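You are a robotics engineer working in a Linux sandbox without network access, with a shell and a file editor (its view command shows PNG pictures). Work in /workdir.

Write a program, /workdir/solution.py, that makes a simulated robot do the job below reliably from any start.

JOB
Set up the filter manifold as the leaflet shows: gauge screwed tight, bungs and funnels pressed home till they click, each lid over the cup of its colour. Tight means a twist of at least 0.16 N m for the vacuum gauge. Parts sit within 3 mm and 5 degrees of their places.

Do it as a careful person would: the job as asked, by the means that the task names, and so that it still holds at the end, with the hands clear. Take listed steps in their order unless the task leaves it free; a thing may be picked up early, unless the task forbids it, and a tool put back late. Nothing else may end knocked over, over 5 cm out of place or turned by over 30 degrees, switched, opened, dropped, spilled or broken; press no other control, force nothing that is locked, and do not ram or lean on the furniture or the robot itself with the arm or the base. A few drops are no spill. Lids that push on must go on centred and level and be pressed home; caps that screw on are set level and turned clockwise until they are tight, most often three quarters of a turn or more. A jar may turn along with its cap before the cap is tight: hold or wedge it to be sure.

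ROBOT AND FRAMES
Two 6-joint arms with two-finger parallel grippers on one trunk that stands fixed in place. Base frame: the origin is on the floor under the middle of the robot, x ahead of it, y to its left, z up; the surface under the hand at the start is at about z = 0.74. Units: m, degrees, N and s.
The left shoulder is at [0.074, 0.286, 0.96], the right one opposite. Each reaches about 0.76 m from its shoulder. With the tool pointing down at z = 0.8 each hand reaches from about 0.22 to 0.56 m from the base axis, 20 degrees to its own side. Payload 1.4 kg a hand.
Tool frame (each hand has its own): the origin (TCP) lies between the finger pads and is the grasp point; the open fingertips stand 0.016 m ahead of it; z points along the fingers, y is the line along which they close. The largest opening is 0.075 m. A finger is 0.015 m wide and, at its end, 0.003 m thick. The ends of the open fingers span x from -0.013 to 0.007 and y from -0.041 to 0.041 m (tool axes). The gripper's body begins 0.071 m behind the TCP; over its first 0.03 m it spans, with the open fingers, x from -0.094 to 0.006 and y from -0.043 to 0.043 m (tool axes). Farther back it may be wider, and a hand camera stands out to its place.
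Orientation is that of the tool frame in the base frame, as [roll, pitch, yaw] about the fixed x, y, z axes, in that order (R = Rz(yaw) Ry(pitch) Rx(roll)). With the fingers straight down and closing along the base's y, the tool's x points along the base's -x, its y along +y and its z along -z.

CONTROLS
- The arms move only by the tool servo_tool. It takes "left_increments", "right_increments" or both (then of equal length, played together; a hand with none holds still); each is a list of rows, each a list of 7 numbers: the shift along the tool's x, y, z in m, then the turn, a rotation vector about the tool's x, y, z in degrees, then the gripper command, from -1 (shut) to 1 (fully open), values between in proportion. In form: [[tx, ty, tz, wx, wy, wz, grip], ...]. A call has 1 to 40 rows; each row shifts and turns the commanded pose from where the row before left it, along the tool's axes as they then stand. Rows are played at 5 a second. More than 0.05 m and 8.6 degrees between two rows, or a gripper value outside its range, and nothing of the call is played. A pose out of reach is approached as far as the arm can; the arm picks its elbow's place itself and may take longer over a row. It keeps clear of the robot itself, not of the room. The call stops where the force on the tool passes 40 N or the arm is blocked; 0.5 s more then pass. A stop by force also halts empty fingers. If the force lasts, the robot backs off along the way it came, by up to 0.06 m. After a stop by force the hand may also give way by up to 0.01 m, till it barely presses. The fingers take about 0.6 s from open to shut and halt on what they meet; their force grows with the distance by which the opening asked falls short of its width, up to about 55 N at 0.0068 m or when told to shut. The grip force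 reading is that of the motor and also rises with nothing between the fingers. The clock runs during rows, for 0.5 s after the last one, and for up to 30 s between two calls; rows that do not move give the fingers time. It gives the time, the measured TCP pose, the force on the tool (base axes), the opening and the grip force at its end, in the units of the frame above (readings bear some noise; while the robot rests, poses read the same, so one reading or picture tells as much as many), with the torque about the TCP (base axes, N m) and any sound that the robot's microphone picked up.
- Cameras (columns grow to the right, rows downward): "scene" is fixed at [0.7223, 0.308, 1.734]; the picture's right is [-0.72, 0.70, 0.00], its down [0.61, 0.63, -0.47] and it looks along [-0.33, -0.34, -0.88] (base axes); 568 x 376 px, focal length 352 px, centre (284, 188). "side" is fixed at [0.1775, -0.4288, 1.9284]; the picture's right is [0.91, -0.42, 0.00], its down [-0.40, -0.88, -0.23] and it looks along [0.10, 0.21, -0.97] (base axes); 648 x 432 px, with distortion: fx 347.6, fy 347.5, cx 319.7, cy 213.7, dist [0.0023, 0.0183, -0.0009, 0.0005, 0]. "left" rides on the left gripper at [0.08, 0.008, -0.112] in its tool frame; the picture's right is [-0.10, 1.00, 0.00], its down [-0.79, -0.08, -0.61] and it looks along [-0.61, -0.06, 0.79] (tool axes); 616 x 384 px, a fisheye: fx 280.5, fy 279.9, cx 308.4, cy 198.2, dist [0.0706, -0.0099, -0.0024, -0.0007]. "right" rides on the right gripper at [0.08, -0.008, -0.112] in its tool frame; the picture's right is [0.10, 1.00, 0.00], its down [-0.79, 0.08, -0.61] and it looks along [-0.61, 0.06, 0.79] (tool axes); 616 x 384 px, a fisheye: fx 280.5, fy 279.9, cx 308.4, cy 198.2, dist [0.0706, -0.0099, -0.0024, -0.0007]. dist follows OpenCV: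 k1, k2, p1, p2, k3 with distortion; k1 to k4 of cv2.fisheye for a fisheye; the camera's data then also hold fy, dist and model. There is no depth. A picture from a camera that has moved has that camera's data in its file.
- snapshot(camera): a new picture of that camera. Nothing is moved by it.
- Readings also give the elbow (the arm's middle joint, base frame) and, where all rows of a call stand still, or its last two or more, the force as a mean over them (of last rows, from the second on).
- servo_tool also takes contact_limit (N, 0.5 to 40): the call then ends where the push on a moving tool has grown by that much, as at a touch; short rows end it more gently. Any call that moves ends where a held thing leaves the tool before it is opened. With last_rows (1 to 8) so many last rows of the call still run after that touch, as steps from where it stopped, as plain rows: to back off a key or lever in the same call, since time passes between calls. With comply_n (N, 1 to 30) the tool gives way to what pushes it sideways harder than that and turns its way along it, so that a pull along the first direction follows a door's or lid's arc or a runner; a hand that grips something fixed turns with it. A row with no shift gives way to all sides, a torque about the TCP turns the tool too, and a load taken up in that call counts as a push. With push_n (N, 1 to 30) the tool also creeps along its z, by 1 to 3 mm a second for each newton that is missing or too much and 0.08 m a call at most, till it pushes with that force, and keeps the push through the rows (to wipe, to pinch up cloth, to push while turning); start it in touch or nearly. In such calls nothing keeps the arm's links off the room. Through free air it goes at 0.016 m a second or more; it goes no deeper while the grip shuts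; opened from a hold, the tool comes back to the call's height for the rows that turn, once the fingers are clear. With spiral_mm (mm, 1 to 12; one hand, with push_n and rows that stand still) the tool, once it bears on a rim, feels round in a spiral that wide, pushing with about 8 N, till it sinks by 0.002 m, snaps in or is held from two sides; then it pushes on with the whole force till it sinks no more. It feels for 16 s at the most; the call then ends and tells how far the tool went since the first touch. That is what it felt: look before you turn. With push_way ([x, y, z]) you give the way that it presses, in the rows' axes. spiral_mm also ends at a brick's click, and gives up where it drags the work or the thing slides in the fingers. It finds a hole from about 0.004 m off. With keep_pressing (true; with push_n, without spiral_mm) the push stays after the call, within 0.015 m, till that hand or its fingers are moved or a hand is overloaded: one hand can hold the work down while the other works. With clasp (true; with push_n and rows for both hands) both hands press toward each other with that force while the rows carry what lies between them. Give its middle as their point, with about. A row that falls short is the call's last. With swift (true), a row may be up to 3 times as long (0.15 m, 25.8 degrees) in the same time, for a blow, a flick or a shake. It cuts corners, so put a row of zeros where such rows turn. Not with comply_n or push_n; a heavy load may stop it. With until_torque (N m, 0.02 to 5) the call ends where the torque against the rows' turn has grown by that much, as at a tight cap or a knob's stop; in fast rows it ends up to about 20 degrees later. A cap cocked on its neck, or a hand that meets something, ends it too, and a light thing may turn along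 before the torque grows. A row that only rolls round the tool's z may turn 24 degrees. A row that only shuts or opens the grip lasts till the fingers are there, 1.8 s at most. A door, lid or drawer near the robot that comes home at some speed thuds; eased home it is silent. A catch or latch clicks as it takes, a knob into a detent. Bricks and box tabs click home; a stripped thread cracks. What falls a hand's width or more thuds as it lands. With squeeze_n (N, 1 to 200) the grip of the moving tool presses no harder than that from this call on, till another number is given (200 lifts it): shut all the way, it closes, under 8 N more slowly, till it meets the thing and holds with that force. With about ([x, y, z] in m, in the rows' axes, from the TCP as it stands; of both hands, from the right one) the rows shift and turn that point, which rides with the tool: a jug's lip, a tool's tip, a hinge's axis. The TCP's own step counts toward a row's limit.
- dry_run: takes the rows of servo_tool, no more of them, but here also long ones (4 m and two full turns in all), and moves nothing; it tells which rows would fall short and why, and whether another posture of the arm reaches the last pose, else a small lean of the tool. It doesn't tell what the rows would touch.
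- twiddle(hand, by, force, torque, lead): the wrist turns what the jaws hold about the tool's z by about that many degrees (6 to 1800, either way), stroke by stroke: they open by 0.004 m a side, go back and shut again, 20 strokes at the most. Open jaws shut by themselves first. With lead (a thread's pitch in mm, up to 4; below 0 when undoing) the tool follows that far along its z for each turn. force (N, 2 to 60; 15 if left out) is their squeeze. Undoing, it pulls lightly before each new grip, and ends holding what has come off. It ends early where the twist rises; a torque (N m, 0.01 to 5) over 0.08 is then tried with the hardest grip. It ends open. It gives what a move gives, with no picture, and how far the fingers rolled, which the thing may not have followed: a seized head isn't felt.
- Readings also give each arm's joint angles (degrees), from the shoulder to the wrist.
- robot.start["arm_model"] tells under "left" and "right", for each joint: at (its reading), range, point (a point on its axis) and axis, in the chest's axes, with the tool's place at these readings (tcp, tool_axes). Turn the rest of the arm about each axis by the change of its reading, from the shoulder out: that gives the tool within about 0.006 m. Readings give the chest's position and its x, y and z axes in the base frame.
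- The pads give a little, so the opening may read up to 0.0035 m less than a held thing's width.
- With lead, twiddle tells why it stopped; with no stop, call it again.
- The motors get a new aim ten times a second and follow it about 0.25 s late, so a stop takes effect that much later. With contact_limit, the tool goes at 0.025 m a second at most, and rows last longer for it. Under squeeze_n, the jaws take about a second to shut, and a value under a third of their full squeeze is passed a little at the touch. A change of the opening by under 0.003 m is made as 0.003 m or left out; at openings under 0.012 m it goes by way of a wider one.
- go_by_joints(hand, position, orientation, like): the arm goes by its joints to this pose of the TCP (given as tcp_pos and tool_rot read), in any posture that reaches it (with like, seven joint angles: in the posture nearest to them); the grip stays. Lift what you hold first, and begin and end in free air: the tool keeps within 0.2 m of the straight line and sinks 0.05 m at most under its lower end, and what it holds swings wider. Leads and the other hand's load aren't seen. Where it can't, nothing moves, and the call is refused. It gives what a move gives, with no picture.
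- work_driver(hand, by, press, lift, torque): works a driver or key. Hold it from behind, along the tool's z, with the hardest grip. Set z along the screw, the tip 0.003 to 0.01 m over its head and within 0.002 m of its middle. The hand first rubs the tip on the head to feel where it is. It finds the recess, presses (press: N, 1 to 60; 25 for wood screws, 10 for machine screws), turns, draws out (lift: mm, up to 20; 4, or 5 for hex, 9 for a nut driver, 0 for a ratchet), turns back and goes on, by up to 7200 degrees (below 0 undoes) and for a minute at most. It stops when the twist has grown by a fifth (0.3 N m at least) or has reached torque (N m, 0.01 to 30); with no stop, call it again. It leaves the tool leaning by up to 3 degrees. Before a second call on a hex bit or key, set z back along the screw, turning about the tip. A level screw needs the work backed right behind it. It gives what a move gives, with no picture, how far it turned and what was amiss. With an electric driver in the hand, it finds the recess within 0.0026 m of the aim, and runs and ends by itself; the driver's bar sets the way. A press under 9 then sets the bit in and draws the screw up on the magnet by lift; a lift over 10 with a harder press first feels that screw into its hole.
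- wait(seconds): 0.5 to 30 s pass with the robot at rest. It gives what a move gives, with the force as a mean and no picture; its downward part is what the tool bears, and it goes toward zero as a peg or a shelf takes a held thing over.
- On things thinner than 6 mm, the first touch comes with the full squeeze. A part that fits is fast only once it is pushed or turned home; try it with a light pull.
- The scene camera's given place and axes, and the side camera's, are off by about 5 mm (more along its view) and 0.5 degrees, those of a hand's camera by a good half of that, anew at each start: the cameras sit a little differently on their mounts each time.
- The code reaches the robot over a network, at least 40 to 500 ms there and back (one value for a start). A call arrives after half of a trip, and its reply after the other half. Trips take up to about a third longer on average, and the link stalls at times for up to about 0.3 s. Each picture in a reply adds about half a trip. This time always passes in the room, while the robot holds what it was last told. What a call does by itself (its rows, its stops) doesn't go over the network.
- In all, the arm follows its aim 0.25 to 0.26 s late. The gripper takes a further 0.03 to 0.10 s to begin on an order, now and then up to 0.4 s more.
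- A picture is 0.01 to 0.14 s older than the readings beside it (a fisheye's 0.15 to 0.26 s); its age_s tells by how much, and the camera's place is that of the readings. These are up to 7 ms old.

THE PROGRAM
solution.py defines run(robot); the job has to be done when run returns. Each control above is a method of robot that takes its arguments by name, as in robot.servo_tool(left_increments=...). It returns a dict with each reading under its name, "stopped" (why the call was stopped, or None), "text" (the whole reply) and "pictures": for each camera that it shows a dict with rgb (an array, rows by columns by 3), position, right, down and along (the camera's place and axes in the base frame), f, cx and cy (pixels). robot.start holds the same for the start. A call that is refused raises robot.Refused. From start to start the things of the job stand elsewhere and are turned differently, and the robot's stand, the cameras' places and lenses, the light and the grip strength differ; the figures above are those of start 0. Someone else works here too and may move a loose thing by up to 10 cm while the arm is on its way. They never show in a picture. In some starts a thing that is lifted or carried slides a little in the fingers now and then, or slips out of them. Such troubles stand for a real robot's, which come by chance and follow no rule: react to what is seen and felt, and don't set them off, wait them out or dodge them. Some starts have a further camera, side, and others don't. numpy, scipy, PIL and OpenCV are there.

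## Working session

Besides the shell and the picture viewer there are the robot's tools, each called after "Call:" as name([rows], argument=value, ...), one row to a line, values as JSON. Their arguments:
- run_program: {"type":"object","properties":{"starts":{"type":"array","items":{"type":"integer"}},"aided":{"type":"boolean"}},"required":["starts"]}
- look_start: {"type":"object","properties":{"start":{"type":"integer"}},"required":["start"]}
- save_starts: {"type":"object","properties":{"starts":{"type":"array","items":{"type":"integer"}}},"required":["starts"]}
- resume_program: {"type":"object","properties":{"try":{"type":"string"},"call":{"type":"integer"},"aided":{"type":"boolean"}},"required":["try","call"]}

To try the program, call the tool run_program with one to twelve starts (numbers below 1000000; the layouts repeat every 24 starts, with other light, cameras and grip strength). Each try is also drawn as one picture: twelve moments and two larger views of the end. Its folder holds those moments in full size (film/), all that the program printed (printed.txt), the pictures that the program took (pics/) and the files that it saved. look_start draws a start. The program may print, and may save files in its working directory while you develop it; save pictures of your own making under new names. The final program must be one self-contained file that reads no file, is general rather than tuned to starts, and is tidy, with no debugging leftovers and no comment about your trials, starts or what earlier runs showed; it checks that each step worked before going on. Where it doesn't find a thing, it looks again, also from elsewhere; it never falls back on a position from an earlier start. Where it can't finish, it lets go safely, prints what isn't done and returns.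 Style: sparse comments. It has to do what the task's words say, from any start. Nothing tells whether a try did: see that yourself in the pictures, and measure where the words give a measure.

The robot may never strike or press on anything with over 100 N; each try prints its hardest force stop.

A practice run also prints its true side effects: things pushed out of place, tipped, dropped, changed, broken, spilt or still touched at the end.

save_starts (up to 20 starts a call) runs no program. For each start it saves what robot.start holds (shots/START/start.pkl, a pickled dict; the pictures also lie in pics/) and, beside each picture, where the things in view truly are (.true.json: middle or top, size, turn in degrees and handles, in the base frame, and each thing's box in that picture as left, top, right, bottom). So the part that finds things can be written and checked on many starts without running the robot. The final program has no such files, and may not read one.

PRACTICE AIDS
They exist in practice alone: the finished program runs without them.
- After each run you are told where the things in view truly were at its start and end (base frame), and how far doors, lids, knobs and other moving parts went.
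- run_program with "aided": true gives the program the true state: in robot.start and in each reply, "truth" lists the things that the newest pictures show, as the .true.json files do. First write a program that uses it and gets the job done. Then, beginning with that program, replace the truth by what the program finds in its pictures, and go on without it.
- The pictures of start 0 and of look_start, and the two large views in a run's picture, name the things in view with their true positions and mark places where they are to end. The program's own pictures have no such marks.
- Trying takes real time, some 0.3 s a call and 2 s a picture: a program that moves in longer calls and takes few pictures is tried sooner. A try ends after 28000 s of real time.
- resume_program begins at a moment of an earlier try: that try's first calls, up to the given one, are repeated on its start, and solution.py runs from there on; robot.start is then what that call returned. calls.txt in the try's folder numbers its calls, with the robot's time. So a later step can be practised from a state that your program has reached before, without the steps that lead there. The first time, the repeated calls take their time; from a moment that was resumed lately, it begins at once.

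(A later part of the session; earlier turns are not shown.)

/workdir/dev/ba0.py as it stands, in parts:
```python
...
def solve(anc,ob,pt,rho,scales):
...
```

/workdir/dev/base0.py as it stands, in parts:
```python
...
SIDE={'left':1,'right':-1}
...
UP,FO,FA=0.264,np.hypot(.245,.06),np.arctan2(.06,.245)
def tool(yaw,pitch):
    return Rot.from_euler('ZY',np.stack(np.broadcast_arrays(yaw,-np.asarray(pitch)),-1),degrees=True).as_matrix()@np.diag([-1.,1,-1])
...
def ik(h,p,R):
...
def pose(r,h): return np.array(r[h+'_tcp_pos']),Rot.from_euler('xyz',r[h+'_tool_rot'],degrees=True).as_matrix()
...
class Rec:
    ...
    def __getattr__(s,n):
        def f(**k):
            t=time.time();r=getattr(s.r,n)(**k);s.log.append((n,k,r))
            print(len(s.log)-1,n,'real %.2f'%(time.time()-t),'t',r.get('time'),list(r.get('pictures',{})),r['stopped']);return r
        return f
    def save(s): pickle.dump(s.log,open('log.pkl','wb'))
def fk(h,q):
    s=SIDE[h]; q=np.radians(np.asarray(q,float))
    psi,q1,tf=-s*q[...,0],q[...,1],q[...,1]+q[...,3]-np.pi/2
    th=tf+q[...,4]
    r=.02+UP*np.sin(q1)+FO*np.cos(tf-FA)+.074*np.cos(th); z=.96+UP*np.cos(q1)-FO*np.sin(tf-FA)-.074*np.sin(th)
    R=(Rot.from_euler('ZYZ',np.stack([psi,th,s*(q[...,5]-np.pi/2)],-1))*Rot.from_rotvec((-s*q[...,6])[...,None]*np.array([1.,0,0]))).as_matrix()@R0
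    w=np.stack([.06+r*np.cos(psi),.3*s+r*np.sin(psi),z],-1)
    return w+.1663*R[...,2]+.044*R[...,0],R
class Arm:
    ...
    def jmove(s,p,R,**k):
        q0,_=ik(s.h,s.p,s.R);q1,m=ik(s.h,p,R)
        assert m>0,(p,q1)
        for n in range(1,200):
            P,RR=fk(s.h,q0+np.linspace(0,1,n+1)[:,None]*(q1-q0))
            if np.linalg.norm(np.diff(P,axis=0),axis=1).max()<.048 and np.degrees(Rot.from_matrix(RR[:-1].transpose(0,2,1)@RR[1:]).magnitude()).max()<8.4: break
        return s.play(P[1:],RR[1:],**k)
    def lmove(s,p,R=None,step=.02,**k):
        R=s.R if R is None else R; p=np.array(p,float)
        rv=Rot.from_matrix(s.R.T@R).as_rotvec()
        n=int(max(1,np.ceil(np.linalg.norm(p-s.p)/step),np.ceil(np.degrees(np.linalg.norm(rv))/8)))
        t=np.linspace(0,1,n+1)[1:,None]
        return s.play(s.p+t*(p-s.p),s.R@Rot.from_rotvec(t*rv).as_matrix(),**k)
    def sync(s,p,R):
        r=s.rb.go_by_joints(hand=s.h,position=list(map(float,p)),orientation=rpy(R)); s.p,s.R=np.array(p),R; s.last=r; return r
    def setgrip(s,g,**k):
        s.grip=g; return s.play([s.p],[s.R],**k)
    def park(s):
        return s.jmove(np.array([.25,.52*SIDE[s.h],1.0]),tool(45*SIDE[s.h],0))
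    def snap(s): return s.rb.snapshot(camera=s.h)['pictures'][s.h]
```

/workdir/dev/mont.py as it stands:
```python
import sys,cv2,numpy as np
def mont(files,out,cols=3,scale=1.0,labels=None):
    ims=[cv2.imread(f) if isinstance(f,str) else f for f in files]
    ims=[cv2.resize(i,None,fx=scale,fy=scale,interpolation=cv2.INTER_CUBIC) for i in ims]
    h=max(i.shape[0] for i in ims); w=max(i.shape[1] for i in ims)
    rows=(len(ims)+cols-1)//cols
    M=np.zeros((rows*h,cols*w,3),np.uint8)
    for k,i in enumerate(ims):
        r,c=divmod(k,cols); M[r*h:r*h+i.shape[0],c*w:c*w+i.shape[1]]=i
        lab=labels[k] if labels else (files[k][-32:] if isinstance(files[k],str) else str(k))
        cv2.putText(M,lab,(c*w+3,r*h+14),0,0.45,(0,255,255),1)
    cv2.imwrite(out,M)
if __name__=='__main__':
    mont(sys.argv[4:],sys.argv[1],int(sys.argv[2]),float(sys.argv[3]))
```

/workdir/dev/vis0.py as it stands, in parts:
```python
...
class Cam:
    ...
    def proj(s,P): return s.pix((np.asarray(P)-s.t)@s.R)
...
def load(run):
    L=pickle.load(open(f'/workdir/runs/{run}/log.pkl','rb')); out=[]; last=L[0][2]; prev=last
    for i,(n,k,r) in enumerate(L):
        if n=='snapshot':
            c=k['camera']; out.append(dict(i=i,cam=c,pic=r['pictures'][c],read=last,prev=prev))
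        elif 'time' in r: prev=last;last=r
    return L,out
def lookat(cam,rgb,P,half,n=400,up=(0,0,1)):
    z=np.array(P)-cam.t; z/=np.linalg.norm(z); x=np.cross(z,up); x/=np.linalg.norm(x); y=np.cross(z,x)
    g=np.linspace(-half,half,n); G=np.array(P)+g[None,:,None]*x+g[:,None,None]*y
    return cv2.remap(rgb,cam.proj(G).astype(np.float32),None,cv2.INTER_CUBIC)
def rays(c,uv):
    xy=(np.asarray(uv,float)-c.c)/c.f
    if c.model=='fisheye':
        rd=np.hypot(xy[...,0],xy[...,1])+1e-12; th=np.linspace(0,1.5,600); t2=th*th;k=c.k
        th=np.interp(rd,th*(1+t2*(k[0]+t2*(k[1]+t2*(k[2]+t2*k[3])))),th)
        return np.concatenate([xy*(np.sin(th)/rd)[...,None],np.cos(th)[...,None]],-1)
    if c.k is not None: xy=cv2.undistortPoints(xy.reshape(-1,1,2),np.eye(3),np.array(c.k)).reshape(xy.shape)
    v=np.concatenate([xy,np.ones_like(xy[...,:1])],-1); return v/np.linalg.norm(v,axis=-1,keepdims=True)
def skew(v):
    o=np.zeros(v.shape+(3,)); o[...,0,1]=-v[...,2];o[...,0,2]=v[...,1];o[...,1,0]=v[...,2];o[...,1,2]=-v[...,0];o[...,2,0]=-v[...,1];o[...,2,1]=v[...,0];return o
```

```bash
cd /workdir && cat > dev/an0.py <<'E'
from vis0 import *
np.set_printoptions(precision=2)
def jac(h,q):
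    p,R=fk(h,q); J=[]
    for j in (0,1,3,4,5,6):
        d=np.zeros(7);d[j]=.01; p2,R2=fk(h,q+d); J.append(np.r_[(p2-p)/.01,Rot.from_matrix(R2@R.T).as_rotvec()/.01])
    return np.array(J).T
def get(run):
    L,S=load(run); S=[s for s in S if s['cam'] in SIDE]; B=pickle.load(open(f'/workdir/dev/ba_{run}.pkl','rb'))
    for i,s in enumerate(S):
        h=s['cam']; s['c']=Cam(s['pic']); s['R'],s['t'],s['cnt']=B['R'][i],B['t'][i],B['cnt'][i]
        s['p0'],s['R0']=pose(s['read'],h); s['q']=np.array(s['read'][h+'_joint angles']); s['qprev']=np.array(s['prev'][h+'_joint angles'])
        s['dR']=s['R']@s['c'].R.T; s['dp']=s['t']+s['dR']@(s['p0']-s['c'].t)-s['p0']; s['dw']=Rot.from_matrix(s['dR']).as_rotvec()
        s['J']=jac(h,s['q']); s['dq']=np.linalg.solve(s['J'],np.r_[s['dp'],s['dw']])
    return L,S
if __name__=='__main__':
  L,S=get(sys.argv[1]); j=[0,1,3,4,5,6]
  for i,s in enumerate(S):
    if 80<=i<120:
        cmd=s['read'].get('cmd'); lag=(ik(*cmd)[0]-s['q'])[j] if cmd else ''
        print(i,s['q'][j].round(),'dp',(s['dp']*1000).round(1),'dw',np.degrees(s['dw']),'dq',s['dq'],'lag',lag)
E
python3 dev/an0.py 004_start0
```

```text
80 [-12.  24. 106.  55. 113. -75.] dp [11.3 -0.   3.9] dw [-1.75 -0.05  3.43] dq [ 1.3   0.33 -0.8  -0.76  1.91 -2.1 ] lag [ 0.08 -0.2   0.27 -0.1   0.34 -0.38]
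81 [-41.  -4. 115.  42.  82. -16.] dp [ 3.5 -5.5 -0.5] dw [-2.7   1.18  2.15] dq [ 0.99  0.77 -0.52 -0.81  1.97 -2.34] lag [-0.   -0.41  0.34 -0.67 -0.18  0.34]
82 [  2.  15. 108.  25.  86.  -6.] dp [2.1 0.4 2.8] dw [-2.95 -1.17  1.91] dq [ 1.12 -0.46  0.19 -0.63  2.1  -2.27] lag [-0.25 -0.14  0.11 -0.11  0.22 -0.01]
83 [-39.  22.  80.  70.  94.  31.] dp [ 2.9 -3.7 -2.6] dw [-2.32  1.17  3.43] dq [ 1.11  0.6  -0.36 -0.99  2.2  -2.66] lag [ 0.14  0.05 -0.42  0.83  0.33  0.57]
84 [-52.  18. 115.  59.  72.  57.] dp [-0.8 -3.8 -6.6] dw [-2.46  1.1   4.48] dq [ 1.3   1.29 -1.35 -0.34  2.98 -2.77] lag [ 0.18  0.11  0.37 -0.79 -0.53  0.56]
85 [-48.  47.  58.  75.  78.  89.] dp [ 0.2  2.5 -8.9] dw [-2.29  1.36  3.59] dq [ 1.06  0.24  0.82 -1.32  2.54 -2.59] lag [ 0.14  0.09  0.17 -0.12  0.55  0.53]
86 [  3.   3. 107.  61. 132.  77.] dp [ 2.5 -1.8  5. ] dw [-2.69  0.01  2.83] dq [ 0.88 -0.8   0.62 -1.75  2.37 -3.12] lag [ 0.02 -0.2  -0.22  0.32  0.27 -0.12]
87 [  3.   3. 107.  61. 132.  77.] dp [ 2.3 -1.6  5.3] dw [-2.76  0.01  2.88] dq [ 0.97 -0.83  0.62 -1.68  2.44 -3.08] lag 
88 [  3.   3. 107.  61. 132.  77.] dp [ 2.6 -2.1  5.2] dw [-2.76  0.01  2.81] dq [ 0.87 -0.77  0.57 -1.73  2.45 -3.11] lag [ 0.02 -0.3  -0.12  0.22  0.27 -0.12]
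89 [  3.   3. 107.  61. 132.  77.] dp [ 2.2 -1.4  5.3] dw [-2.76 -0.04  2.94] dq [ 1.01 -0.93  0.71 -1.75  2.44 -3.11] lag [ 0.02  0.1  -0.32  0.12  0.27 -0.12]
90 [  3.   3. 108.  61. 132.  78.] dp [ 2.6 -1.1  5.2] dw [-2.76 -0.01  2.98] dq [ 1.06 -0.82  0.63 -1.74  2.46 -3.08] lag [-0.08  0.1  -0.42 -0.08  0.07 -0.42]
91 [  3.   3. 107.  61. 132.  77.] dp [ 1.9 -3.2  5.4] dw [-2.79 -0.04  2.72] dq [ 0.67 -0.99  0.76 -1.87  2.44 -3.29] lag [ 0.02  0.2  -0.32  0.22  0.07  0.18]
92 [  3.   3. 107.  61. 132.  77.] dp [ 1.8 -2.6  5.6] dw [-2.77  0.03  2.78] dq [ 0.79 -0.96  0.69 -1.72  2.44 -3.21] lag [ 0.12  0.2  -0.12 -0.08  0.07  0.28]
93 [  3.   3. 107.  61. 132.  77.] dp [ 2.2 -2.2  5. ] dw [-2.79  0.03  2.8 ] dq [ 0.86 -0.84  0.71 -1.8   2.46 -3.13] lag [ 0.12  0.1  -0.32  0.22  0.07  0.18]
94 [-40.  23.  92.  67.  88.  58.] dp [ 0.5 -3.5 -3.5] dw [-2.86  1.07  3.75] dq [ 1.19  0.35 -0.32 -0.93  2.94 -2.49] lag [-0.12  0.31 -0.2  -0.02 -0.01 -0.31]
95 [-25. -11. 119.  60. 114.  63.] dp [ 2.6 -6.3  1.3] dw [-2.16  1.1   3.05] dq [ 0.41  0.42 -0.25 -1.47  1.84 -3.36] lag [-0.24  0.26  0.06 -0.44  0.41  0.2 ]
96 [-48.  19.  87.  77.  84.  64.] dp [-0.5 -3.9 -5.5] dw [-2.4   1.31  3.76] dq [ 0.98  0.71 -0.39 -0.91  2.73 -2.66] lag [-0.35  0.13  0.01  0.14 -0.29 -0.25]
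97 [-9. 18. 81. 81. 89. 71.] dp [-0.7 -4.7 -2.4] dw [-2.7  -0.43  3.63] dq [ 0.59 -0.17  0.29 -0.94  2.59 -3.04] lag [-0.17 -0.51  0.85 -0.17  0.39  0.01]
98 [-0.  8. 94. 81. 89. 23.] dp [ 3.7 -7.  -1.6] dw [-2.62 -1.39  3.5 ] dq [ 0.66 -0.14  0.   -1.2   2.78 -2.68] lag [ 0.28 -0.04  0.13 -0.13 -0.1  -0.02]
99 [ -4.  32.  55.  77.  85. -18.] dp [2.4 0.7 1.4] dw [-2.98 -0.92  2.93] dq [ 1.27 -0.54  0.61 -0.97  2.35 -2.39] lag [-0.12  0.91 -1.38  0.35 -0.28 -0.43]
100 [  1.   6.  98.  34. 104.  15.] dp [ 0.7 -0.   3.6] dw [-3.02 -0.37  1.4 ] dq [ 0.97 -0.38  0.23 -0.75  1.95 -2.42] lag [ 0.26  0.04 -0.21 -0.1   0.35  0.35]
101 [ -4.  10.  87.  62. 105.  34.] dp [ 1.9 -2.   2.2] dw [-3.06 -0.4   2.85] dq [ 0.95 -0.56  0.62 -1.46  2.12 -2.96] lag [ 0.05  0.61 -0.52  0.37  0.06  0.62]
102 [ 41.  32.  74.  44.  82. -13.] dp [-2.5  1.5  1.3] dw [-1.95 -3.16  1.98] dq [ 1.45 -1.16  1.68 -1.34  2.8  -2.25] lag [-0.2   0.14  0.42 -0.65 -0.54 -0.49]
103 [ 23.   9. 112.  57.  85. -72.] dp [6.  1.6 3.2] dw [-1.81 -2.24  3.4 ] dq [ 1.33 -0.35 -0.1  -0.72  2.47 -2.15] lag [-0.06 -0.25  0.31  0.21  0.14 -0.49]
104 [ 28.  16. 109.  38.  70. -47.] dp [ 1.4 -0.5  2. ] dw [-2.08 -2.95  2.61] dq [ 1.2  -0.94  0.61 -0.49  2.63 -2.47] lag [-0.05 -0.15  0.26 -0.19 -0.22  0.46]
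105 [ -3.  41.  69.  74. 105. -74.] dp [7.9 4.9 1.7] dw [-1.93 -0.67  3.73] dq [ 1.51 -0.4   0.82 -1.76  2.04 -2.16] lag [-0.51  0.52 -0.11 -0.05  0.21 -0.74]
106 [-23.   6. 122.  40.  83. -33.] dp [ 6.5 -4.7  1.1] dw [-2.91 -0.01  3.18] dq [ 1.26  0.58 -0.85 -0.57  2.24 -2.44] lag [-0.25 -0.53  0.21 -0.03 -0.46  0.05]
107 [ 28. -11. 115.  51.  55. -52.] dp [ 0.6 -4.9  1.5] dw [-1.86 -3.21  1.83] dq [ 0.58 -1.17  0.12  0.79  2.35 -2.97] lag [ 0.15 -0.03  0.19 -0.17 -0.27 -0.04]
108 [ 16.  16.  87.  70.  80. -58.] dp [3.8 0.8 2.1] dw [-1.99 -2.2   3.35] dq [ 1.22 -0.62  0.42 -0.95  2.25 -2.44] lag [ 0.18  0.76 -0.17 -0.31  0.02  0.02]
109 [ 16.  16.  87.  70.  80. -58.] dp [ 3.6 -0.1  2.3] dw [-2.2  -2.1   3.29] dq [ 1.16 -0.56  0.3  -0.73  2.43 -2.46] lag 
110 [ 16.  17.  87.  70.  80. -58.] dp [ 4.1 -0.4  2. ] dw [-2.19 -2.06  3.27] dq [ 1.09 -0.43  0.2  -0.71  2.43 -2.48] lag [ 0.08 -0.04  0.03 -0.21  0.12  0.42]
111 [ 16.  17.  86.  70.  80. -58.] dp [2.6 1.2 2.2] dw [-2.17 -2.13  3.52] dq [ 1.4  -0.74  0.54 -0.83  2.41 -2.45] lag [-0.12  0.16  0.33 -0.21  0.12  0.02]
112 [ 16.  17.  86.  70.  80. -57.] dp [3.2 1.2 1.8] dw [-2.21 -2.07  3.5 ] dq [ 1.39 -0.55  0.41 -0.81  2.46 -2.43] lag [-0.32 -0.04  0.33 -0.21 -0.08 -0.38]
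113 [ 16.  17.  87.  70.  80. -58.] dp [ 3.9 -0.5  2.1] dw [-2.21 -2.09  3.28] dq [ 1.1  -0.53  0.32 -0.76  2.45 -2.49] lag [-0.12  0.36 -0.07 -0.31 -0.08  0.22]
114 [ 16.  16.  87.  70.  80. -58.] dp [ 3.7 -0.5  2. ] dw [-2.23 -2.07  3.28] dq [ 1.12 -0.53  0.33 -0.75  2.47 -2.48] lag [-0.22  0.46 -0.27 -0.21 -0.08  0.12]
115 [ 16.  17.  87.  70.  80. -58.] dp [ 3.4 -0.5  2.1] dw [-2.21 -2.08  3.27] dq [ 1.12 -0.61  0.42 -0.77  2.44 -2.48] lag [-0.22  0.36 -0.57  0.49 -0.08  0.12]
116 [-10.  18. 111.  30.  55. -56.] dp [4.9 0.4 0.8] dw [-3.09 -1.25  2.3 ] dq [ 1.22  0.18 -0.96  0.45  2.24 -2.5 ] lag [ 0.21 -0.33  0.46 -0.28 -0.41  0.38]
117 [ -3.  25.  85.  64.  71. -74.] dp [4.6 0.9 0.2] dw [-2.26 -1.49  3.06] dq [ 1.1  -0.19  0.17 -0.87  1.96 -2.29] lag [ 0.11  0.49 -0.25  0.22  0.22 -0.08]
118 [  2.  12.  94.  56.  84. -18.] dp [ 3.4 -2.4  1.4] dw [-2.82 -1.3   2.88] dq [ 0.9  -0.29  0.13 -0.77  2.12 -2.77] lag [ 0.31 -0.12  0.35 -0.48  0.19  0.35]
119 [43. 50. 56. 73. 90.  1.] dp [-1.4  1.4  0.7] dw [-1.34 -2.95  3.71] dq [ 1.6  -1.71  2.71 -2.24  2.96 -2.17] lag [-0.4   0.24  0.18 -0.03  0.11 -0.27]
```

```bash
cd /workdir && cat > dev/an1.py <<'E'
from an0 import *
j=[0,1,3,4,5,6]
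def grav(h,q):
    def U(q):
        p,R=fk(h,q); r=np.radians(q); ze=UP*np.cos(r[1]); zw=ze-FO*np.sin(r[1]+r[3]-np.pi/2-FA)
        z5=(p-.1663*R[:,2]-.044*R[:,0])[2]-.96; zh=(p-.09*R[:,2]-.04*R[:,0])[2]-.96
        return 9.81*(1.47*ze/2+.98*(ze+zw)/2+.46*(zw*.25+z5*.75)+.4*z5+.7*zh)
    return np.array([-(U(q+np.eye(7)[k]*.01)-U(q))/np.radians(.01) for k in j])
def state(L):
    # backlash state from commanded path
    st={h:np.zeros(6) for h in SIDE}; last={h:np.array(L[0][2][h+'_joint angles'])[j] for h in SIDE}; out={}
    for i,(n,k,r) in enumerate(L):
        if 'time' in r:
            for h in SIDE:
                q=np.array(r[h+'_joint angles'])[j]; d=q-last[h]; last[h]=q
                st[h]=np.clip(st[h]+np.where(abs(d)>.15,d,0)/.2,-1,1)
        out[i]={h:st[h].copy() for h in SIDE}
    return out
for run in ('004_start0','004_start6','004_start7'):
    L,S=get(run); st=state(L)
    S=[s for s in S if s['cnt']>45 and np.abs(s['q']-s['qprev']).max()>3]
    for s in S: s['g']=grav(s['cam'],s['q'])
    for terms in (['off'],['off','mount'],['off','mount','bl'],['off','mount','bl','sag'],['off','mount','bl','sag','gs'],['off','mount','bl','sag','scale'],['off','mount','bl','sag','base'],['off','mount','bl','sag','sin','cos'],['off','mount','bl','sag','sin','cos','base']):
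        A=[];b=[];names=[]
        for s in S:
            p=s['p0']-[.4,0,.9]; G=np.zeros((6,7)); G[:3,:3]=np.eye(3)*.001; G[:3,3:6]=-skew(p)*np.pi/180; G[3:,3:6]=np.eye(3)*np.pi/180; G[:3,6]=(s['t']-[.4,0,.9])*.01
            J=s['J']; Mo=np.zeros((6,6)); Mo[:3,:3]=s['R0']*.001; Mo[:3,3:]=-skew(s['p0']-s['c'].t)@s['R0']*np.pi/180; Mo[3:,3:]=s['R0']*np.pi/180
            qq=np.radians(s['q'][j]-[0,20,90,50,90,0])
            T=dict(off=J,mount=Mo,bl=J*st[s['i']][s['cam']],sag=J*s['g'],gs=J*np.tanh(s['g']/.05),scale=J*qq,sin=J*np.sin(qq),cos=J*(np.cos(qq)-1),base=G[:,:6]*.3)
            X=np.concatenate([T[t] for t in terms],1); Z=0*X
            A.append(np.concatenate([G]+([X,Z] if s['cam']=='left' else [Z,X]),1)); b.append(np.r_[s['dp'],s['dw']])
        w=np.array([1000]*3+[573]*3); A=np.concatenate([a*w[:,None] for a in A]); b=np.concatenate([x*w for x in b])
        x=np.linalg.solve(A.T@A+np.eye(A.shape[1])*.1,A.T@b); r=(b-A@x).reshape(-1,6)
        print(terms,'mm',r.std(0)[:3],'deg',r.std(0)[3:]/10)
        if terms[-1] in('scale',):
            print('G',x[:7]); 
            for t,l,rr in zip(terms,*x[7:].reshape(2,-1,6)): print('   ',t,l,rr)
E
python3 dev/an1.py
```

```text
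['off'] mm [1.23 1.08 0.8 ] deg [0.27 0.22 0.17]
['off', 'mount'] mm [0.94 0.9  0.79] deg [0.22 0.18 0.17]
['off', 'mount', 'bl'] mm [0.93 0.86 0.75] deg [0.17 0.15 0.13]
['off', 'mount', 'bl', 'sag'] mm [0.86 0.83 0.74] deg [0.09 0.09 0.13]
['off', 'mount', 'bl', 'sag', 'gs'] mm [0.84 0.83 0.74] deg [0.09 0.09 0.13]
['off', 'mount', 'bl', 'sag', 'scale'] mm [0.65 0.68 0.73] deg [0.09 0.09 0.13]
G [-4.41 -7.94  5.21  0.3  -0.49  0.34 -1.63]
    off [-1.   -0.93 -0.13  1.03 -0.38 -4.93] [ 1.73 -0.15 -0.9  -0.53  2.83 -1.52]
    mount [ 0.89  1.67 -0.35  0.24 -0.14  0.8 ] [ 0.29 -0.91  0.3   0.07 -0.33 -0.1 ]
    bl [-0.04 -0.09 -0.05 -0.03 -0.05 -0.1 ] [-0.05 -0.08 -0.02 -0.04 -0.13 -0.1 ]
    sag [ 0.    0.25 -0.12  0.95  0.55 -0.1 ] [-0.    0.14 -0.03  0.84  0.16 -0.19]
    scale [ 0.12 -1.05  0.73  0.77 -0.29  0.06] [ 0.14 -0.19  0.58  0.62 -0.29 -0.05]
['off', 'mount', 'bl', 'sag', 'base'] mm [0.6  0.57 0.63] deg [0.08 0.08 0.13]
['off', 'mount', 'bl', 'sag', 'sin', 'cos'] mm [0.63 0.68 0.74] deg [0.09 0.08 0.13]
['off', 'mount', 'bl', 'sag', 'sin', 'cos', 'base'] mm [0.58 0.56 0.64] deg [0.08 0.07 0.12]
['off'] mm [1.48 1.86 1.39] deg [0.42 0.39 0.45]
['off', 'mount'] mm [0.99 1.26 1.16] deg [0.4  0.38 0.45]
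['off', 'mount', 'bl'] mm [0.99 1.06 1.14] deg [0.26 0.28 0.28]
['off', 'mount', 'bl', 'sag'] mm [0.95 0.97 1.14] deg [0.21 0.22 0.27]
['off', 'mount', 'bl', 'sag', 'gs'] mm [0.97 0.97 1.14] deg [0.2  0.21 0.27]
['off', 'mount', 'bl', 'sag', 'scale'] mm [0.92 0.92 1.16] deg [0.21 0.21 0.27]
G [ 8.26 -6.36  5.14 -0.44 -1.89 -0.85  0.29]
    off [-0.31  0.55 -0.85  3.65  2.26  1.53] [ 1.22  1.16 -0.9   2.56  2.23  0.81]
    mount [-1.33 -1.01  0.39 -0.17 -0.4  -1.15] [-1.2   1.03  4.13 -0.07 -0.17 -0.17]
    bl [-0.15 -0.14 -0.01 -0.09 -0.16 -0.26] [-0.15 -0.12 -0.01 -0.09 -0.25 -0.38]
    sag [-0.    0.05  0.08  0.66 -0.31  0.04] [-0.   -0.04  0.09  0.44 -2.04 -0.31]
    scale [ 0.05  0.09  0.31  0.08 -0.6   0.06] [ 0.01  0.58 -0.04 -0.43 -1.73 -0.05]
['off', 'mount', 'bl', 'sag', 'base'] mm [0.94 0.87 0.95] deg [0.2  0.22 0.27]
['off', 'mount', 'bl', 'sag', 'sin', 'cos'] mm [0.87 0.94 1.2 ] deg [0.2  0.2  0.26]
['off', 'mount', 'bl', 'sag', 'sin', 'cos', 'base'] mm [0.87 0.88 1.  ] deg [0.2  0.2  0.25]
['off'] mm [1.48 1.23 0.96] deg [0.25 0.22 0.18]
['off', 'mount'] mm [0.72 0.83 0.82] deg [0.21 0.2  0.18]
['off', 'mount', 'bl'] mm [0.69 0.76 0.8 ] deg [0.16 0.16 0.14]
['off', 'mount', 'bl', 'sag'] mm [0.63 0.66 0.67] deg [0.11 0.1  0.14]
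['off', 'mount', 'bl', 'sag', 'gs'] mm [0.63 0.67 0.64] deg [0.11 0.1  0.14]
['off', 'mount', 'bl', 'sag', 'scale'] mm [0.57 0.65 0.65] deg [0.11 0.1  0.13]
G [ 4.65 -5.71  2.9  -0.75 -1.29 -0.02 -0.75]
    off [-0.09 -0.48  1.01  2.18  0.86 -0.35] [ 0.15  0.42  0.28  0.89 -0.92  0.38]
    mount [ 1.36  0.76 -1.93 -0.07  0.11 -0.26] [-0.03 -0.85  0.01  0.02  0.01  0.18]
    bl [-0.07 -0.12 -0.07 -0.06 -0.07 -0.12] [-0.06 -0.08 -0.03 -0.05 -0.11 -0.09]
    sag [-0.    0.15 -0.2   0.48 -2.06  0.17] [-0.    0.02 -0.02  0.34 -0.62 -0.08]
    scale [-0.01 -0.8  -0.08 -0.38 -1.44  0.03] [ 0.05 -0.18 -0.36 -0.26 -0.67 -0.01]
['off', 'mount', 'bl', 'sag', 'base'] mm [0.59 0.63 0.64] deg [0.11 0.1  0.13]
['off', 'mount', 'bl', 'sag', 'sin', 'cos'] mm [0.53 0.65 0.64] deg [0.1  0.1  0.13]
['off', 'mount', 'bl', 'sag', 'sin', 'cos', 'base'] mm [0.55 0.62 0.61] deg [0.1  0.1  0.13]
```

```bash
cd /workdir && cat > dev/an2.py <<'E'
from an0 import *
def aligned(run):
    L,S=get(run); A=[];b=[]
    for s in S:
        if s['cnt']<45: continue
        p=s['p0']-[.4,0,.9]; G=np.zeros((6,7)); G[:3,:3]=np.eye(3)*.01; G[:3,3:6]=-skew(p)*.1; G[3:,3:6]=np.eye(3)*.1; G[:3,6]=(s['t']-[.4,0,.9])*.1
        Mo=np.zeros((6,6)); Mo[:3,:3]=s['R0']*.001; Mo[:3,3:]=-skew(s['p0']-s['c'].t)@s['R0']*.003; Mo[3:,3:]=s['R0']*.003
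        X=np.concatenate([s['J'],Mo],1); Z=0*X
        A.append(np.concatenate([G]+([X,Z] if s['cam']=='left' else [Z,X]),1)); b.append(np.r_[s['dp'],s['dw']])
    w=np.array([1000]*3+[200]*3); A=np.concatenate([a*w[:,None] for a in A]); b=np.concatenate([x*w for x in b])
    x=np.linalg.solve(A.T@A+np.eye(A.shape[1])*.2,A.T@b); RG=Rot.from_rotvec(x[3:6]*.1).as_matrix()
    for s in S:
        s['c'].R=RG.T@s['R']; s['c'].t=RG.T@(s['t']-[.4,0,.9]-x[:3]*.01)/(1+x[6]*.1)+[.4,0,.9]
    return L,[s for s in S if s['cnt']>=45]
def grid(im,half,step=.005):
    im=im[...,::-1].copy(); n=len(im)
    for g in np.arange(-20,21):
        u=int(round((g*step/half+1)/2*(n-1))); l=10 if g%2==0 else 5
        cv2.line(im,(u,0),(u,l),(0,0,255),1);cv2.line(im,(u,n),(u,n-l),(0,0,255),1); cv2.line(im,(0,u),(l,u),(0,0,255),1)
    return im
if __name__=='__main__':
    C={}
    for run in ('004_start0','004_start6','004_start7'):
        L,S=aligned(run); masks=pickle.load(open(f'/workdir/dev/ba_{run}.pkl','rb'))['masks']
        T=[(t['name'].split()[-1],np.array(t['centre'])) for t in L[0][2]['truth']]; m=T[0][1]
        T+=[('port',m+[0,-.125,.02]),('cup',m+[0,.135,.02]),('plate',m+[0,.17,-.01])]
        T.append(('gauge',np.array({'0':[.335,-.583,.76],'6':[.39,-.37,.76],'7':[.36,-.15,.76]}[run[-1]])))
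        for s in S:
            c=s['c']
            for n,p in T:
                u=c.proj(p+.02*np.r_[np.eye(3),-np.eye(3)]).round().astype(int)
                if u.min()<0 or u[:,0].max()>615 or u[:,1].max()>383 or not masks[s['cam']][u[:,1],u[:,0]].all(): continue
                d=np.linalg.norm(p-c.t); el=np.degrees(np.arcsin((c.t-p)[2]/d))
                C.setdefault(n,[]).append((d*(1+el/25),d,el,c,s['pic']['rgb'],p))
    ims=[];lab=[]
    for n in ('bung','support','lid','gauge','port','cup','plate','funnel'):
        _,d,el,c,rgb,p=min(C[n],key=lambda x:x[0]); half=.07 if n in('plate','funnel') else .05
        ims.append(grid(lookat(c,rgb,p,half),half)); lab.append('%s d=%.2f el=%.0f'%(n,d,el))
    mont(ims,'/workdir/view/m1.png',4,1,lab)
E
python3 dev/an2.py
```

```text
(no output)
```

View /workdir/view/m1.png

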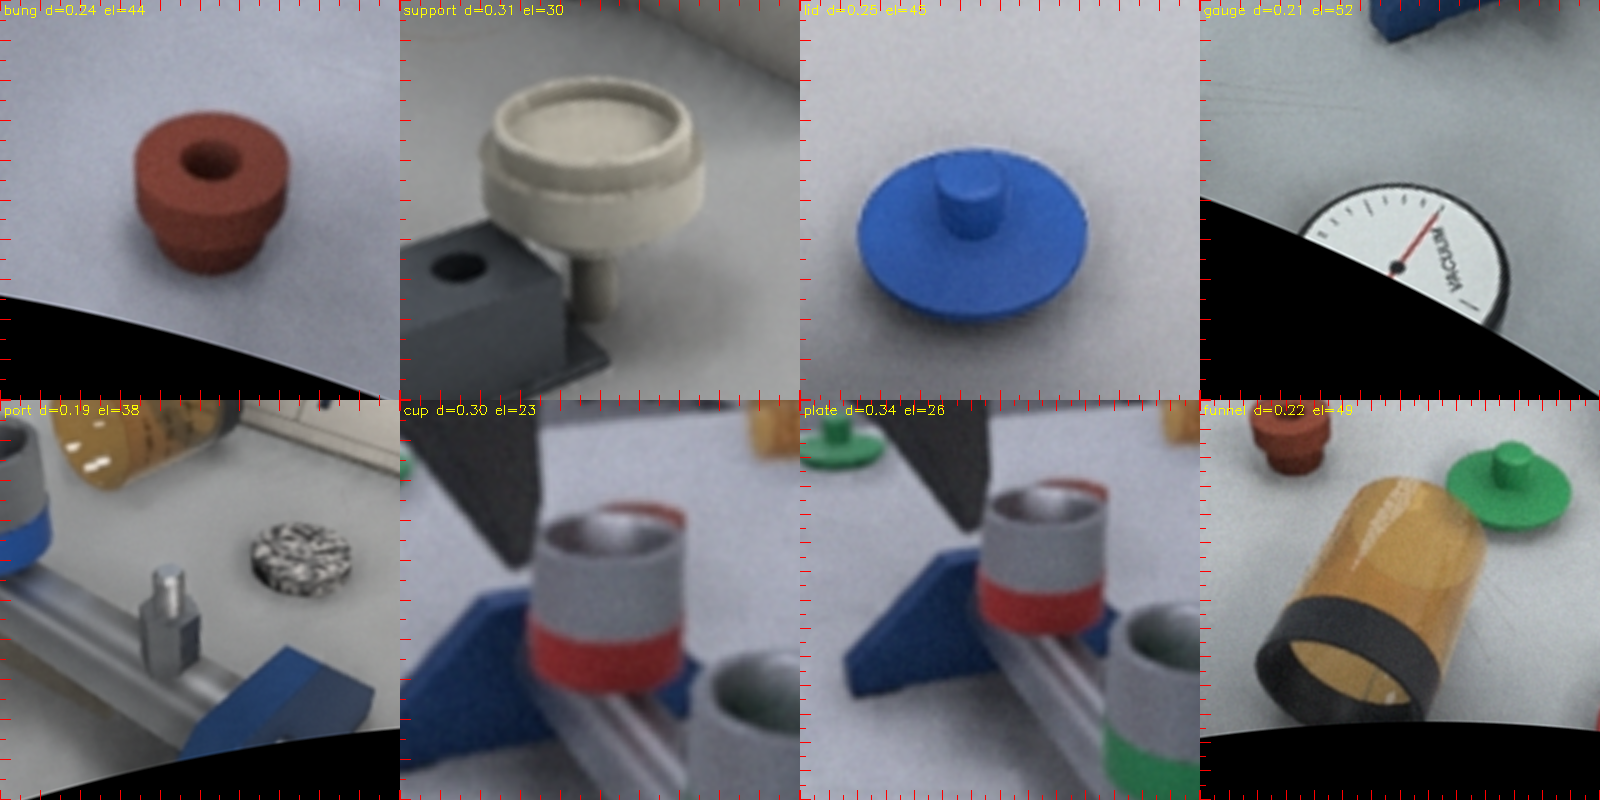

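```bash
cd /workdir && python3 - <<'E'
import re
s=open('dev/base0.py').read()
s=s.replace("print(len(s.log)-1,n,'real %.2f'%(time.time()-t),'t',r.get('time'),list(r.get('pictures',{})),r['stopped']);return r","r['stopped'] and print(len(s.log)-1,n,r['stopped']);return r")
open('dev/base0.py','w').write(s)
E
cat dev/base0.py > solution.py; cat >> solution.py <<'E'
def run(robot):
    rb=Rec(robot); v=np.array
    try:
        A={h:Arm(rb,h) for h in SIDE}; l,r=A['left'],A['right']
        for a in A.values(): a.sync(a.p-[0,0,.01],tool(0,0)); a.park()
        def visit(a,lst):
            for p,y,ph in lst:
                a.jmove(v([p[0],p[1],.90]),tool(y,ph)); a.snap(); a.lmove(p); a.snap(); a.lmove([p[0],p[1],.9])
        visit(l,[([.44,.16,.775],5,45),([.52,.015,.775],-32,45),([.485,.16,.80],0,0),([.52,.16,.80],0,10),([.66,.14,.785],-20,45),([.49,-.07,.80],-90,45),([.49,-.17,.86],-50,40)])
        l.park()
        visit(r,[([.335,-.53,.78],-90,45),([.335,-.585,.81],-90,20),([.335,-.61,.81],-90,0),([.39,-.6,.815],-90,50),([.30,-.70,.825],-90,20),([.30,-.73,.825],-60,0),([.43,-.42,.81],0,50),([.43,-.33,.82],0,50),([.43,-.16,.82],0,50),
                 ([.5,-.42,.845],0,20),([.51,-.33,.85],0,10),([.51,-.24,.85],0,10),([.51,-.16,.85],0,10),([.47,-.5,.85],90,35)])
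        r.park()
        for (a,b,sg) in ((l,r,1),(r,l,-1)):
            a.jmove(v([.36,.12*sg,1.0]),tool(-75*sg,50))
            for y,ph in ((0,0),(45,0),(90,0),(135,0),(-45,0),(-80,0),(90,40),(0,40),(0,-30)):
                p=v([.40,-.12*sg,.87]); 
                if ik(b.h,p,tool(y*sg,ph))[1]<1: continue
                b.jmove(p,tool(y*sg,ph)); a.snap(); b.snap()
                if (y,ph) in((90,0),(0,0)): b.setgrip(-1); a.snap(); b.setgrip(1)
            b.park(); a.park()
        for c in rb.start['pictures']: rb.snapshot(camera=c)
    finally: rb.save()
E
cat > dev/tri.py <<'E'
from vis0 import *
def tri(obs):
    A=np.zeros((3,3));b=np.zeros(3)
    for c,u in obs:
        w=c.R@rays(c,np.array(u,float)); P=np.eye(3)-np.outer(w,w); A+=P;b+=P@c.t
    return np.linalg.solve(A,b)
if __name__=='__main__':
    d=pickle.load(open('/workdir/shots/0/start.pkl','rb'))['pictures']; a,b=Cam(d['side']),Cam(d['scene'])
    for n,u,v in [('leaf TL',(1405,240),(358,840)),('TR',(1638,605),(80,470)),('BR',(1382,718),(365,518)),('BL',(1215,412),(605,793)),('base',(453,287),(1532,555)),('base',(648,210),(1392,725)),('base',(953,897),(738,208)),('hole',(1312,823),(430,398)),('hole',(1390,970),(348,314)),('table',(778,381),(1135,663)),('carton',(1580,1145),(152,192))]:
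        print(n,tri([(a,(np.array(u)-1)/3),(b,(np.array(v)-1)/3)]))
E
python3 dev/tri.py
```

```text
leaf TL [ 0.8406 -0.0437  1.0174]
TR [ 0.8416 -0.4552  1.0193]
BR [ 0.6935 -0.4562  0.7678]
BL [ 0.6952 -0.046   0.7667]
base [-0.0661  0.4149  0.866 ]
base [0.1713 0.4168 0.8652]
base [ 0.1742 -0.4346  0.8708]
hole [ 0.5589 -0.5246  0.787 ]
hole [ 0.5594 -0.6917  0.7875]
table [0.2315 0.2149 0.7564]
carton [ 0.626  -0.8858  0.8787]
```

Call:
run_program(starts=[48], aided=true)

```text
start 48: the program crashed; ended at 52 s after 34 calls; force stops 0; side effects: none; picture: runs/005_start48/film.png
truly, at the start (base frame, m): vacuum manifold middle [0.49, -0.291, 0.78], turned -90.0 degrees; filter support middle [0.44, -0.663, 0.768], turned 84.0 degrees; porous disc middle [0.669, -0.508, 0.745], turned -21.0 degrees; red funnel lid middle [0.27, -0.094, 0.754], turned 87.0 degrees; filter support middle [0.3, -0.707, 0.768], turned 155.0 degrees; porous disc middle [0.622, -0.39, 0.745], turned -45.0 degrees; green funnel lid middle [0.487, 0.159, 0.754], turned -76.0 degrees; filter support middle [0.596, -0.589, 0.768], turned 72.0 degrees; porous disc middle [0.399, -0.651, 0.745], turned 163.0 degrees; blue funnel lid middle [0.334, 0.107, 0.754], turned 166.0 degrees; rubber bung middle [0.564, -0.012, 0.754], turned -9.0 degrees; filter funnel middle [0.617, -0.285, 0.768], turned 69.0 degrees; rubber bung middle [0.286, 0.2, 0.754], turned -140.0 degrees; filter funnel middle [0.73, 0.115, 0.768], turned -15.0 degrees; rubber bung middle [0.368, -0.242, 0.754], turned -176.0 degrees; filter funnel middle [0.607, -0.169, 0.768], turned -127.0 degrees
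truly, at the end (base frame, m): vacuum manifold middle [0.49, -0.291, 0.78], turned -90.0 degrees; filter support middle [0.44, -0.663, 0.768], turned 84.0 degrees; porous disc middle [0.669, -0.508, 0.745], turned -21.0 degrees; red funnel lid middle [0.27, -0.094, 0.754], turned 87.0 degrees; filter support middle [0.3, -0.707, 0.768], turned 155.0 degrees; porous disc middle [0.622, -0.39, 0.745], turned -45.0 degrees; green funnel lid middle [0.487, 0.159, 0.754], turned -76.0 degrees; filter support middle [0.596, -0.589, 0.768], turned 72.0 degrees; porous disc middle [0.399, -0.651, 0.745], turned 163.0 degrees; blue funnel lid middle [0.334, 0.107, 0.754], turned 166.0 degrees; rubber bung middle [0.564, -0.012, 0.754], turned -9.0 degrees; filter funnel middle [0.617, -0.285, 0.768], turned 69.0 degrees; rubber bung middle [0.286, 0.2, 0.754], turned -140.0 degrees; filter funnel middle [0.73, 0.115, 0.768], turned -15.0 degrees; rubber bung middle [0.368, -0.242, 0.754], turned -176.0 degrees; filter funnel middle [0.607, -0.169, 0.768], turned -127.0 degrees
Traceback (most recent call last):
  File "solution.py", line 92, in run
    visit(l,[([.44,.16,.775],5,45),([.52,.015,.775],-32,45),([.485,.16,.80],0,0),([.52,.16,.80],0,10),([.66,.14,.785],-20,45),([.49,-.07,.80],-90,45),([.49,-.17,.86],-50,40)])
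    ~~~~~^^^^^^^^^^^^^^^^^^^^^^^^^^^^^^^^^^^^^^^^^^^^^^^^^^^^^^^^^^^^^^^^^^^^^^^^^^^^^^^^^^^^^^^^^^^^^^^^^^^^^^^^^^^^^^^^^^^^^^^^^^^^^^^^^^^^^^^^^^^^^^^^^^^^^^^^^^^^^^^^^^^^^^
  File "solution.py", line 91, in visit
    a.jmove(v([p[0],p[1],.90]),tool(y,ph)); a.snap(); a.lmove(p); a.snap(); a.lmove([p[0],p[1],.9])
    ~~~~~~~^^^^^^^^^^^^^^^^^^^^^^^^^^^^^^^
  File "solution.py", line 66, in jmove
    assert m>0,(p,q1)
           ^^^
AssertionError: (array([ 0.49, -0.17,  0.9 ]), array([47.22624187, 72.93321594,  0.        , 13.76078511, 53.33906874,
       88.21747145, -2.12550793]))
```

```bash
cd /workdir && python3 - <<'E'
s=open('solution.py').read()
s=s.replace("            for p,y,ph in lst:\n","            for p,y,ph in lst:\n                if min(ik(a.h,v([p[0],p[1],z]),tool(y,ph))[1] for z in (.9,p[2]))<1: print('skip',p); continue\n")
open('solution.py','w').write(s)
E
```

```text
(no output)
```

Call:
run_program(starts=[0], aided=true)

```text
start 0: the program ran to its end; ended at 199 s after 166 calls; force stops 0; side effects: none; picture: runs/006_start0/film.png
truly, at the start (base frame, m): vacuum manifold middle [0.49, -0.291, 0.78], turned -90.0 degrees; filter support middle [0.44, -0.663, 0.768], turned 84.0 degrees; porous disc middle [0.669, -0.508, 0.745], turned -21.0 degrees; red funnel lid middle [0.27, -0.094, 0.754], turned 87.0 degrees; filter support middle [0.3, -0.707, 0.768], turned 155.0 degrees; porous disc middle [0.622, -0.39, 0.745], turned -45.0 degrees; green funnel lid middle [0.487, 0.159, 0.754], turned -76.0 degrees; filter support middle [0.596, -0.589, 0.768], turned 72.0 degrees; porous disc middle [0.399, -0.651, 0.745], turned 163.0 degrees; blue funnel lid middle [0.334, 0.107, 0.754], turned 166.0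 degrees; rubber bung middle [0.564, -0.012, 0.754], turned -9.0 degrees; filter funnel middle [0.617, -0.285, 0.768], turned 69.0 degrees; rubber bung middle [0.286, 0.2, 0.754], turned -140.0 degrees; filter funnel middle [0.73, 0.115, 0.768], turned -15.0 degrees; rubber bung middle [0.368, -0.242, 0.754], turned -176.0 degrees; filter funnel middle [0.607, -0.169, 0.768], turned -127.0 degrees
truly, at the end (base frame, m): vacuum manifold middle [0.49, -0.291, 0.78], turned -90.0 degrees; filter support middle [0.44, -0.663, 0.768], turned 84.0 degrees; porous disc middle [0.669, -0.508, 0.745], turned -21.0 degrees; red funnel lid middle [0.27, -0.094, 0.754], turned 87.0 degrees; filter support middle [0.3, -0.707, 0.768], turned 155.0 degrees; porous disc middle [0.622, -0.39, 0.745], turned -45.0 degrees; green funnel lid middle [0.487, 0.159, 0.754], turned -76.0 degrees; filter support middle [0.596, -0.589, 0.768], turned 72.0 degrees; porous disc middle [0.399, -0.651, 0.745], turned 163.0 degrees; blue funnel lid middle [0.334, 0.107, 0.754], turned 166.0 degrees; rubber bung middle [0.564, -0.012, 0.754], turned -9.0 degrees; filter funnel middle [0.617, -0.285, 0.768], turned 69.0 degrees; rubber bung middle [0.286, 0.2, 0.754], turned -140.0 degrees; filter funnel middle [0.73, 0.115, 0.768], turned -15.0 degrees; rubber bung middle [0.368, -0.242, 0.754], turned -176.0 degrees; filter funnel middle [0.638, -0.124, 0.768], turned -37.0 degrees
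skip [0.49, -0.17, 0.86]
skip [0.3, -0.73, 0.825]
skip [0.47, -0.5, 0.85]
```

```bash
cd /workdir && cat > dev/t2.py <<'E'
from vis0 import *
L,S=load('006_start0'); print(len(S),[(i,s['cam'][0]) for i,s in enumerate(S)][36:])
mont([S[i]['pic']['rgb'][::-1,::-1,::-1][130:,100:516] for i in (1,3,9,11,13,19,25,29,39)],'/workdir/view/m1.png',3,1.4)
E
python3 dev/t2.py
```

```text
76 [(36, 'l'), (37, 'r'), (38, 'l'), (39, 'l'), (40, 'r'), (41, 'l'), (42, 'r'), (43, 'l'), (44, 'l'), (45, 'r'), (46, 'l'), (47, 'r'), (48, 'l'), (49, 'r'), (50, 'l'), (51, 'r'), (52, 'l'), (53, 'r'), (54, 'r'), (55, 'l'), (56, 'r'), (57, 'r'), (58, 'l'), (59, 'r'), (60, 'l'), (61, 'r'), (62, 'r'), (63, 'l'), (64, 'r'), (65, 'l'), (66, 'r'), (67, 'l'), (68, 'r'), (69, 'l'), (70, 'r'), (71, 'l'), (72, 's'), (73, 'r'), (74, 'l'), (75, 's')]
```

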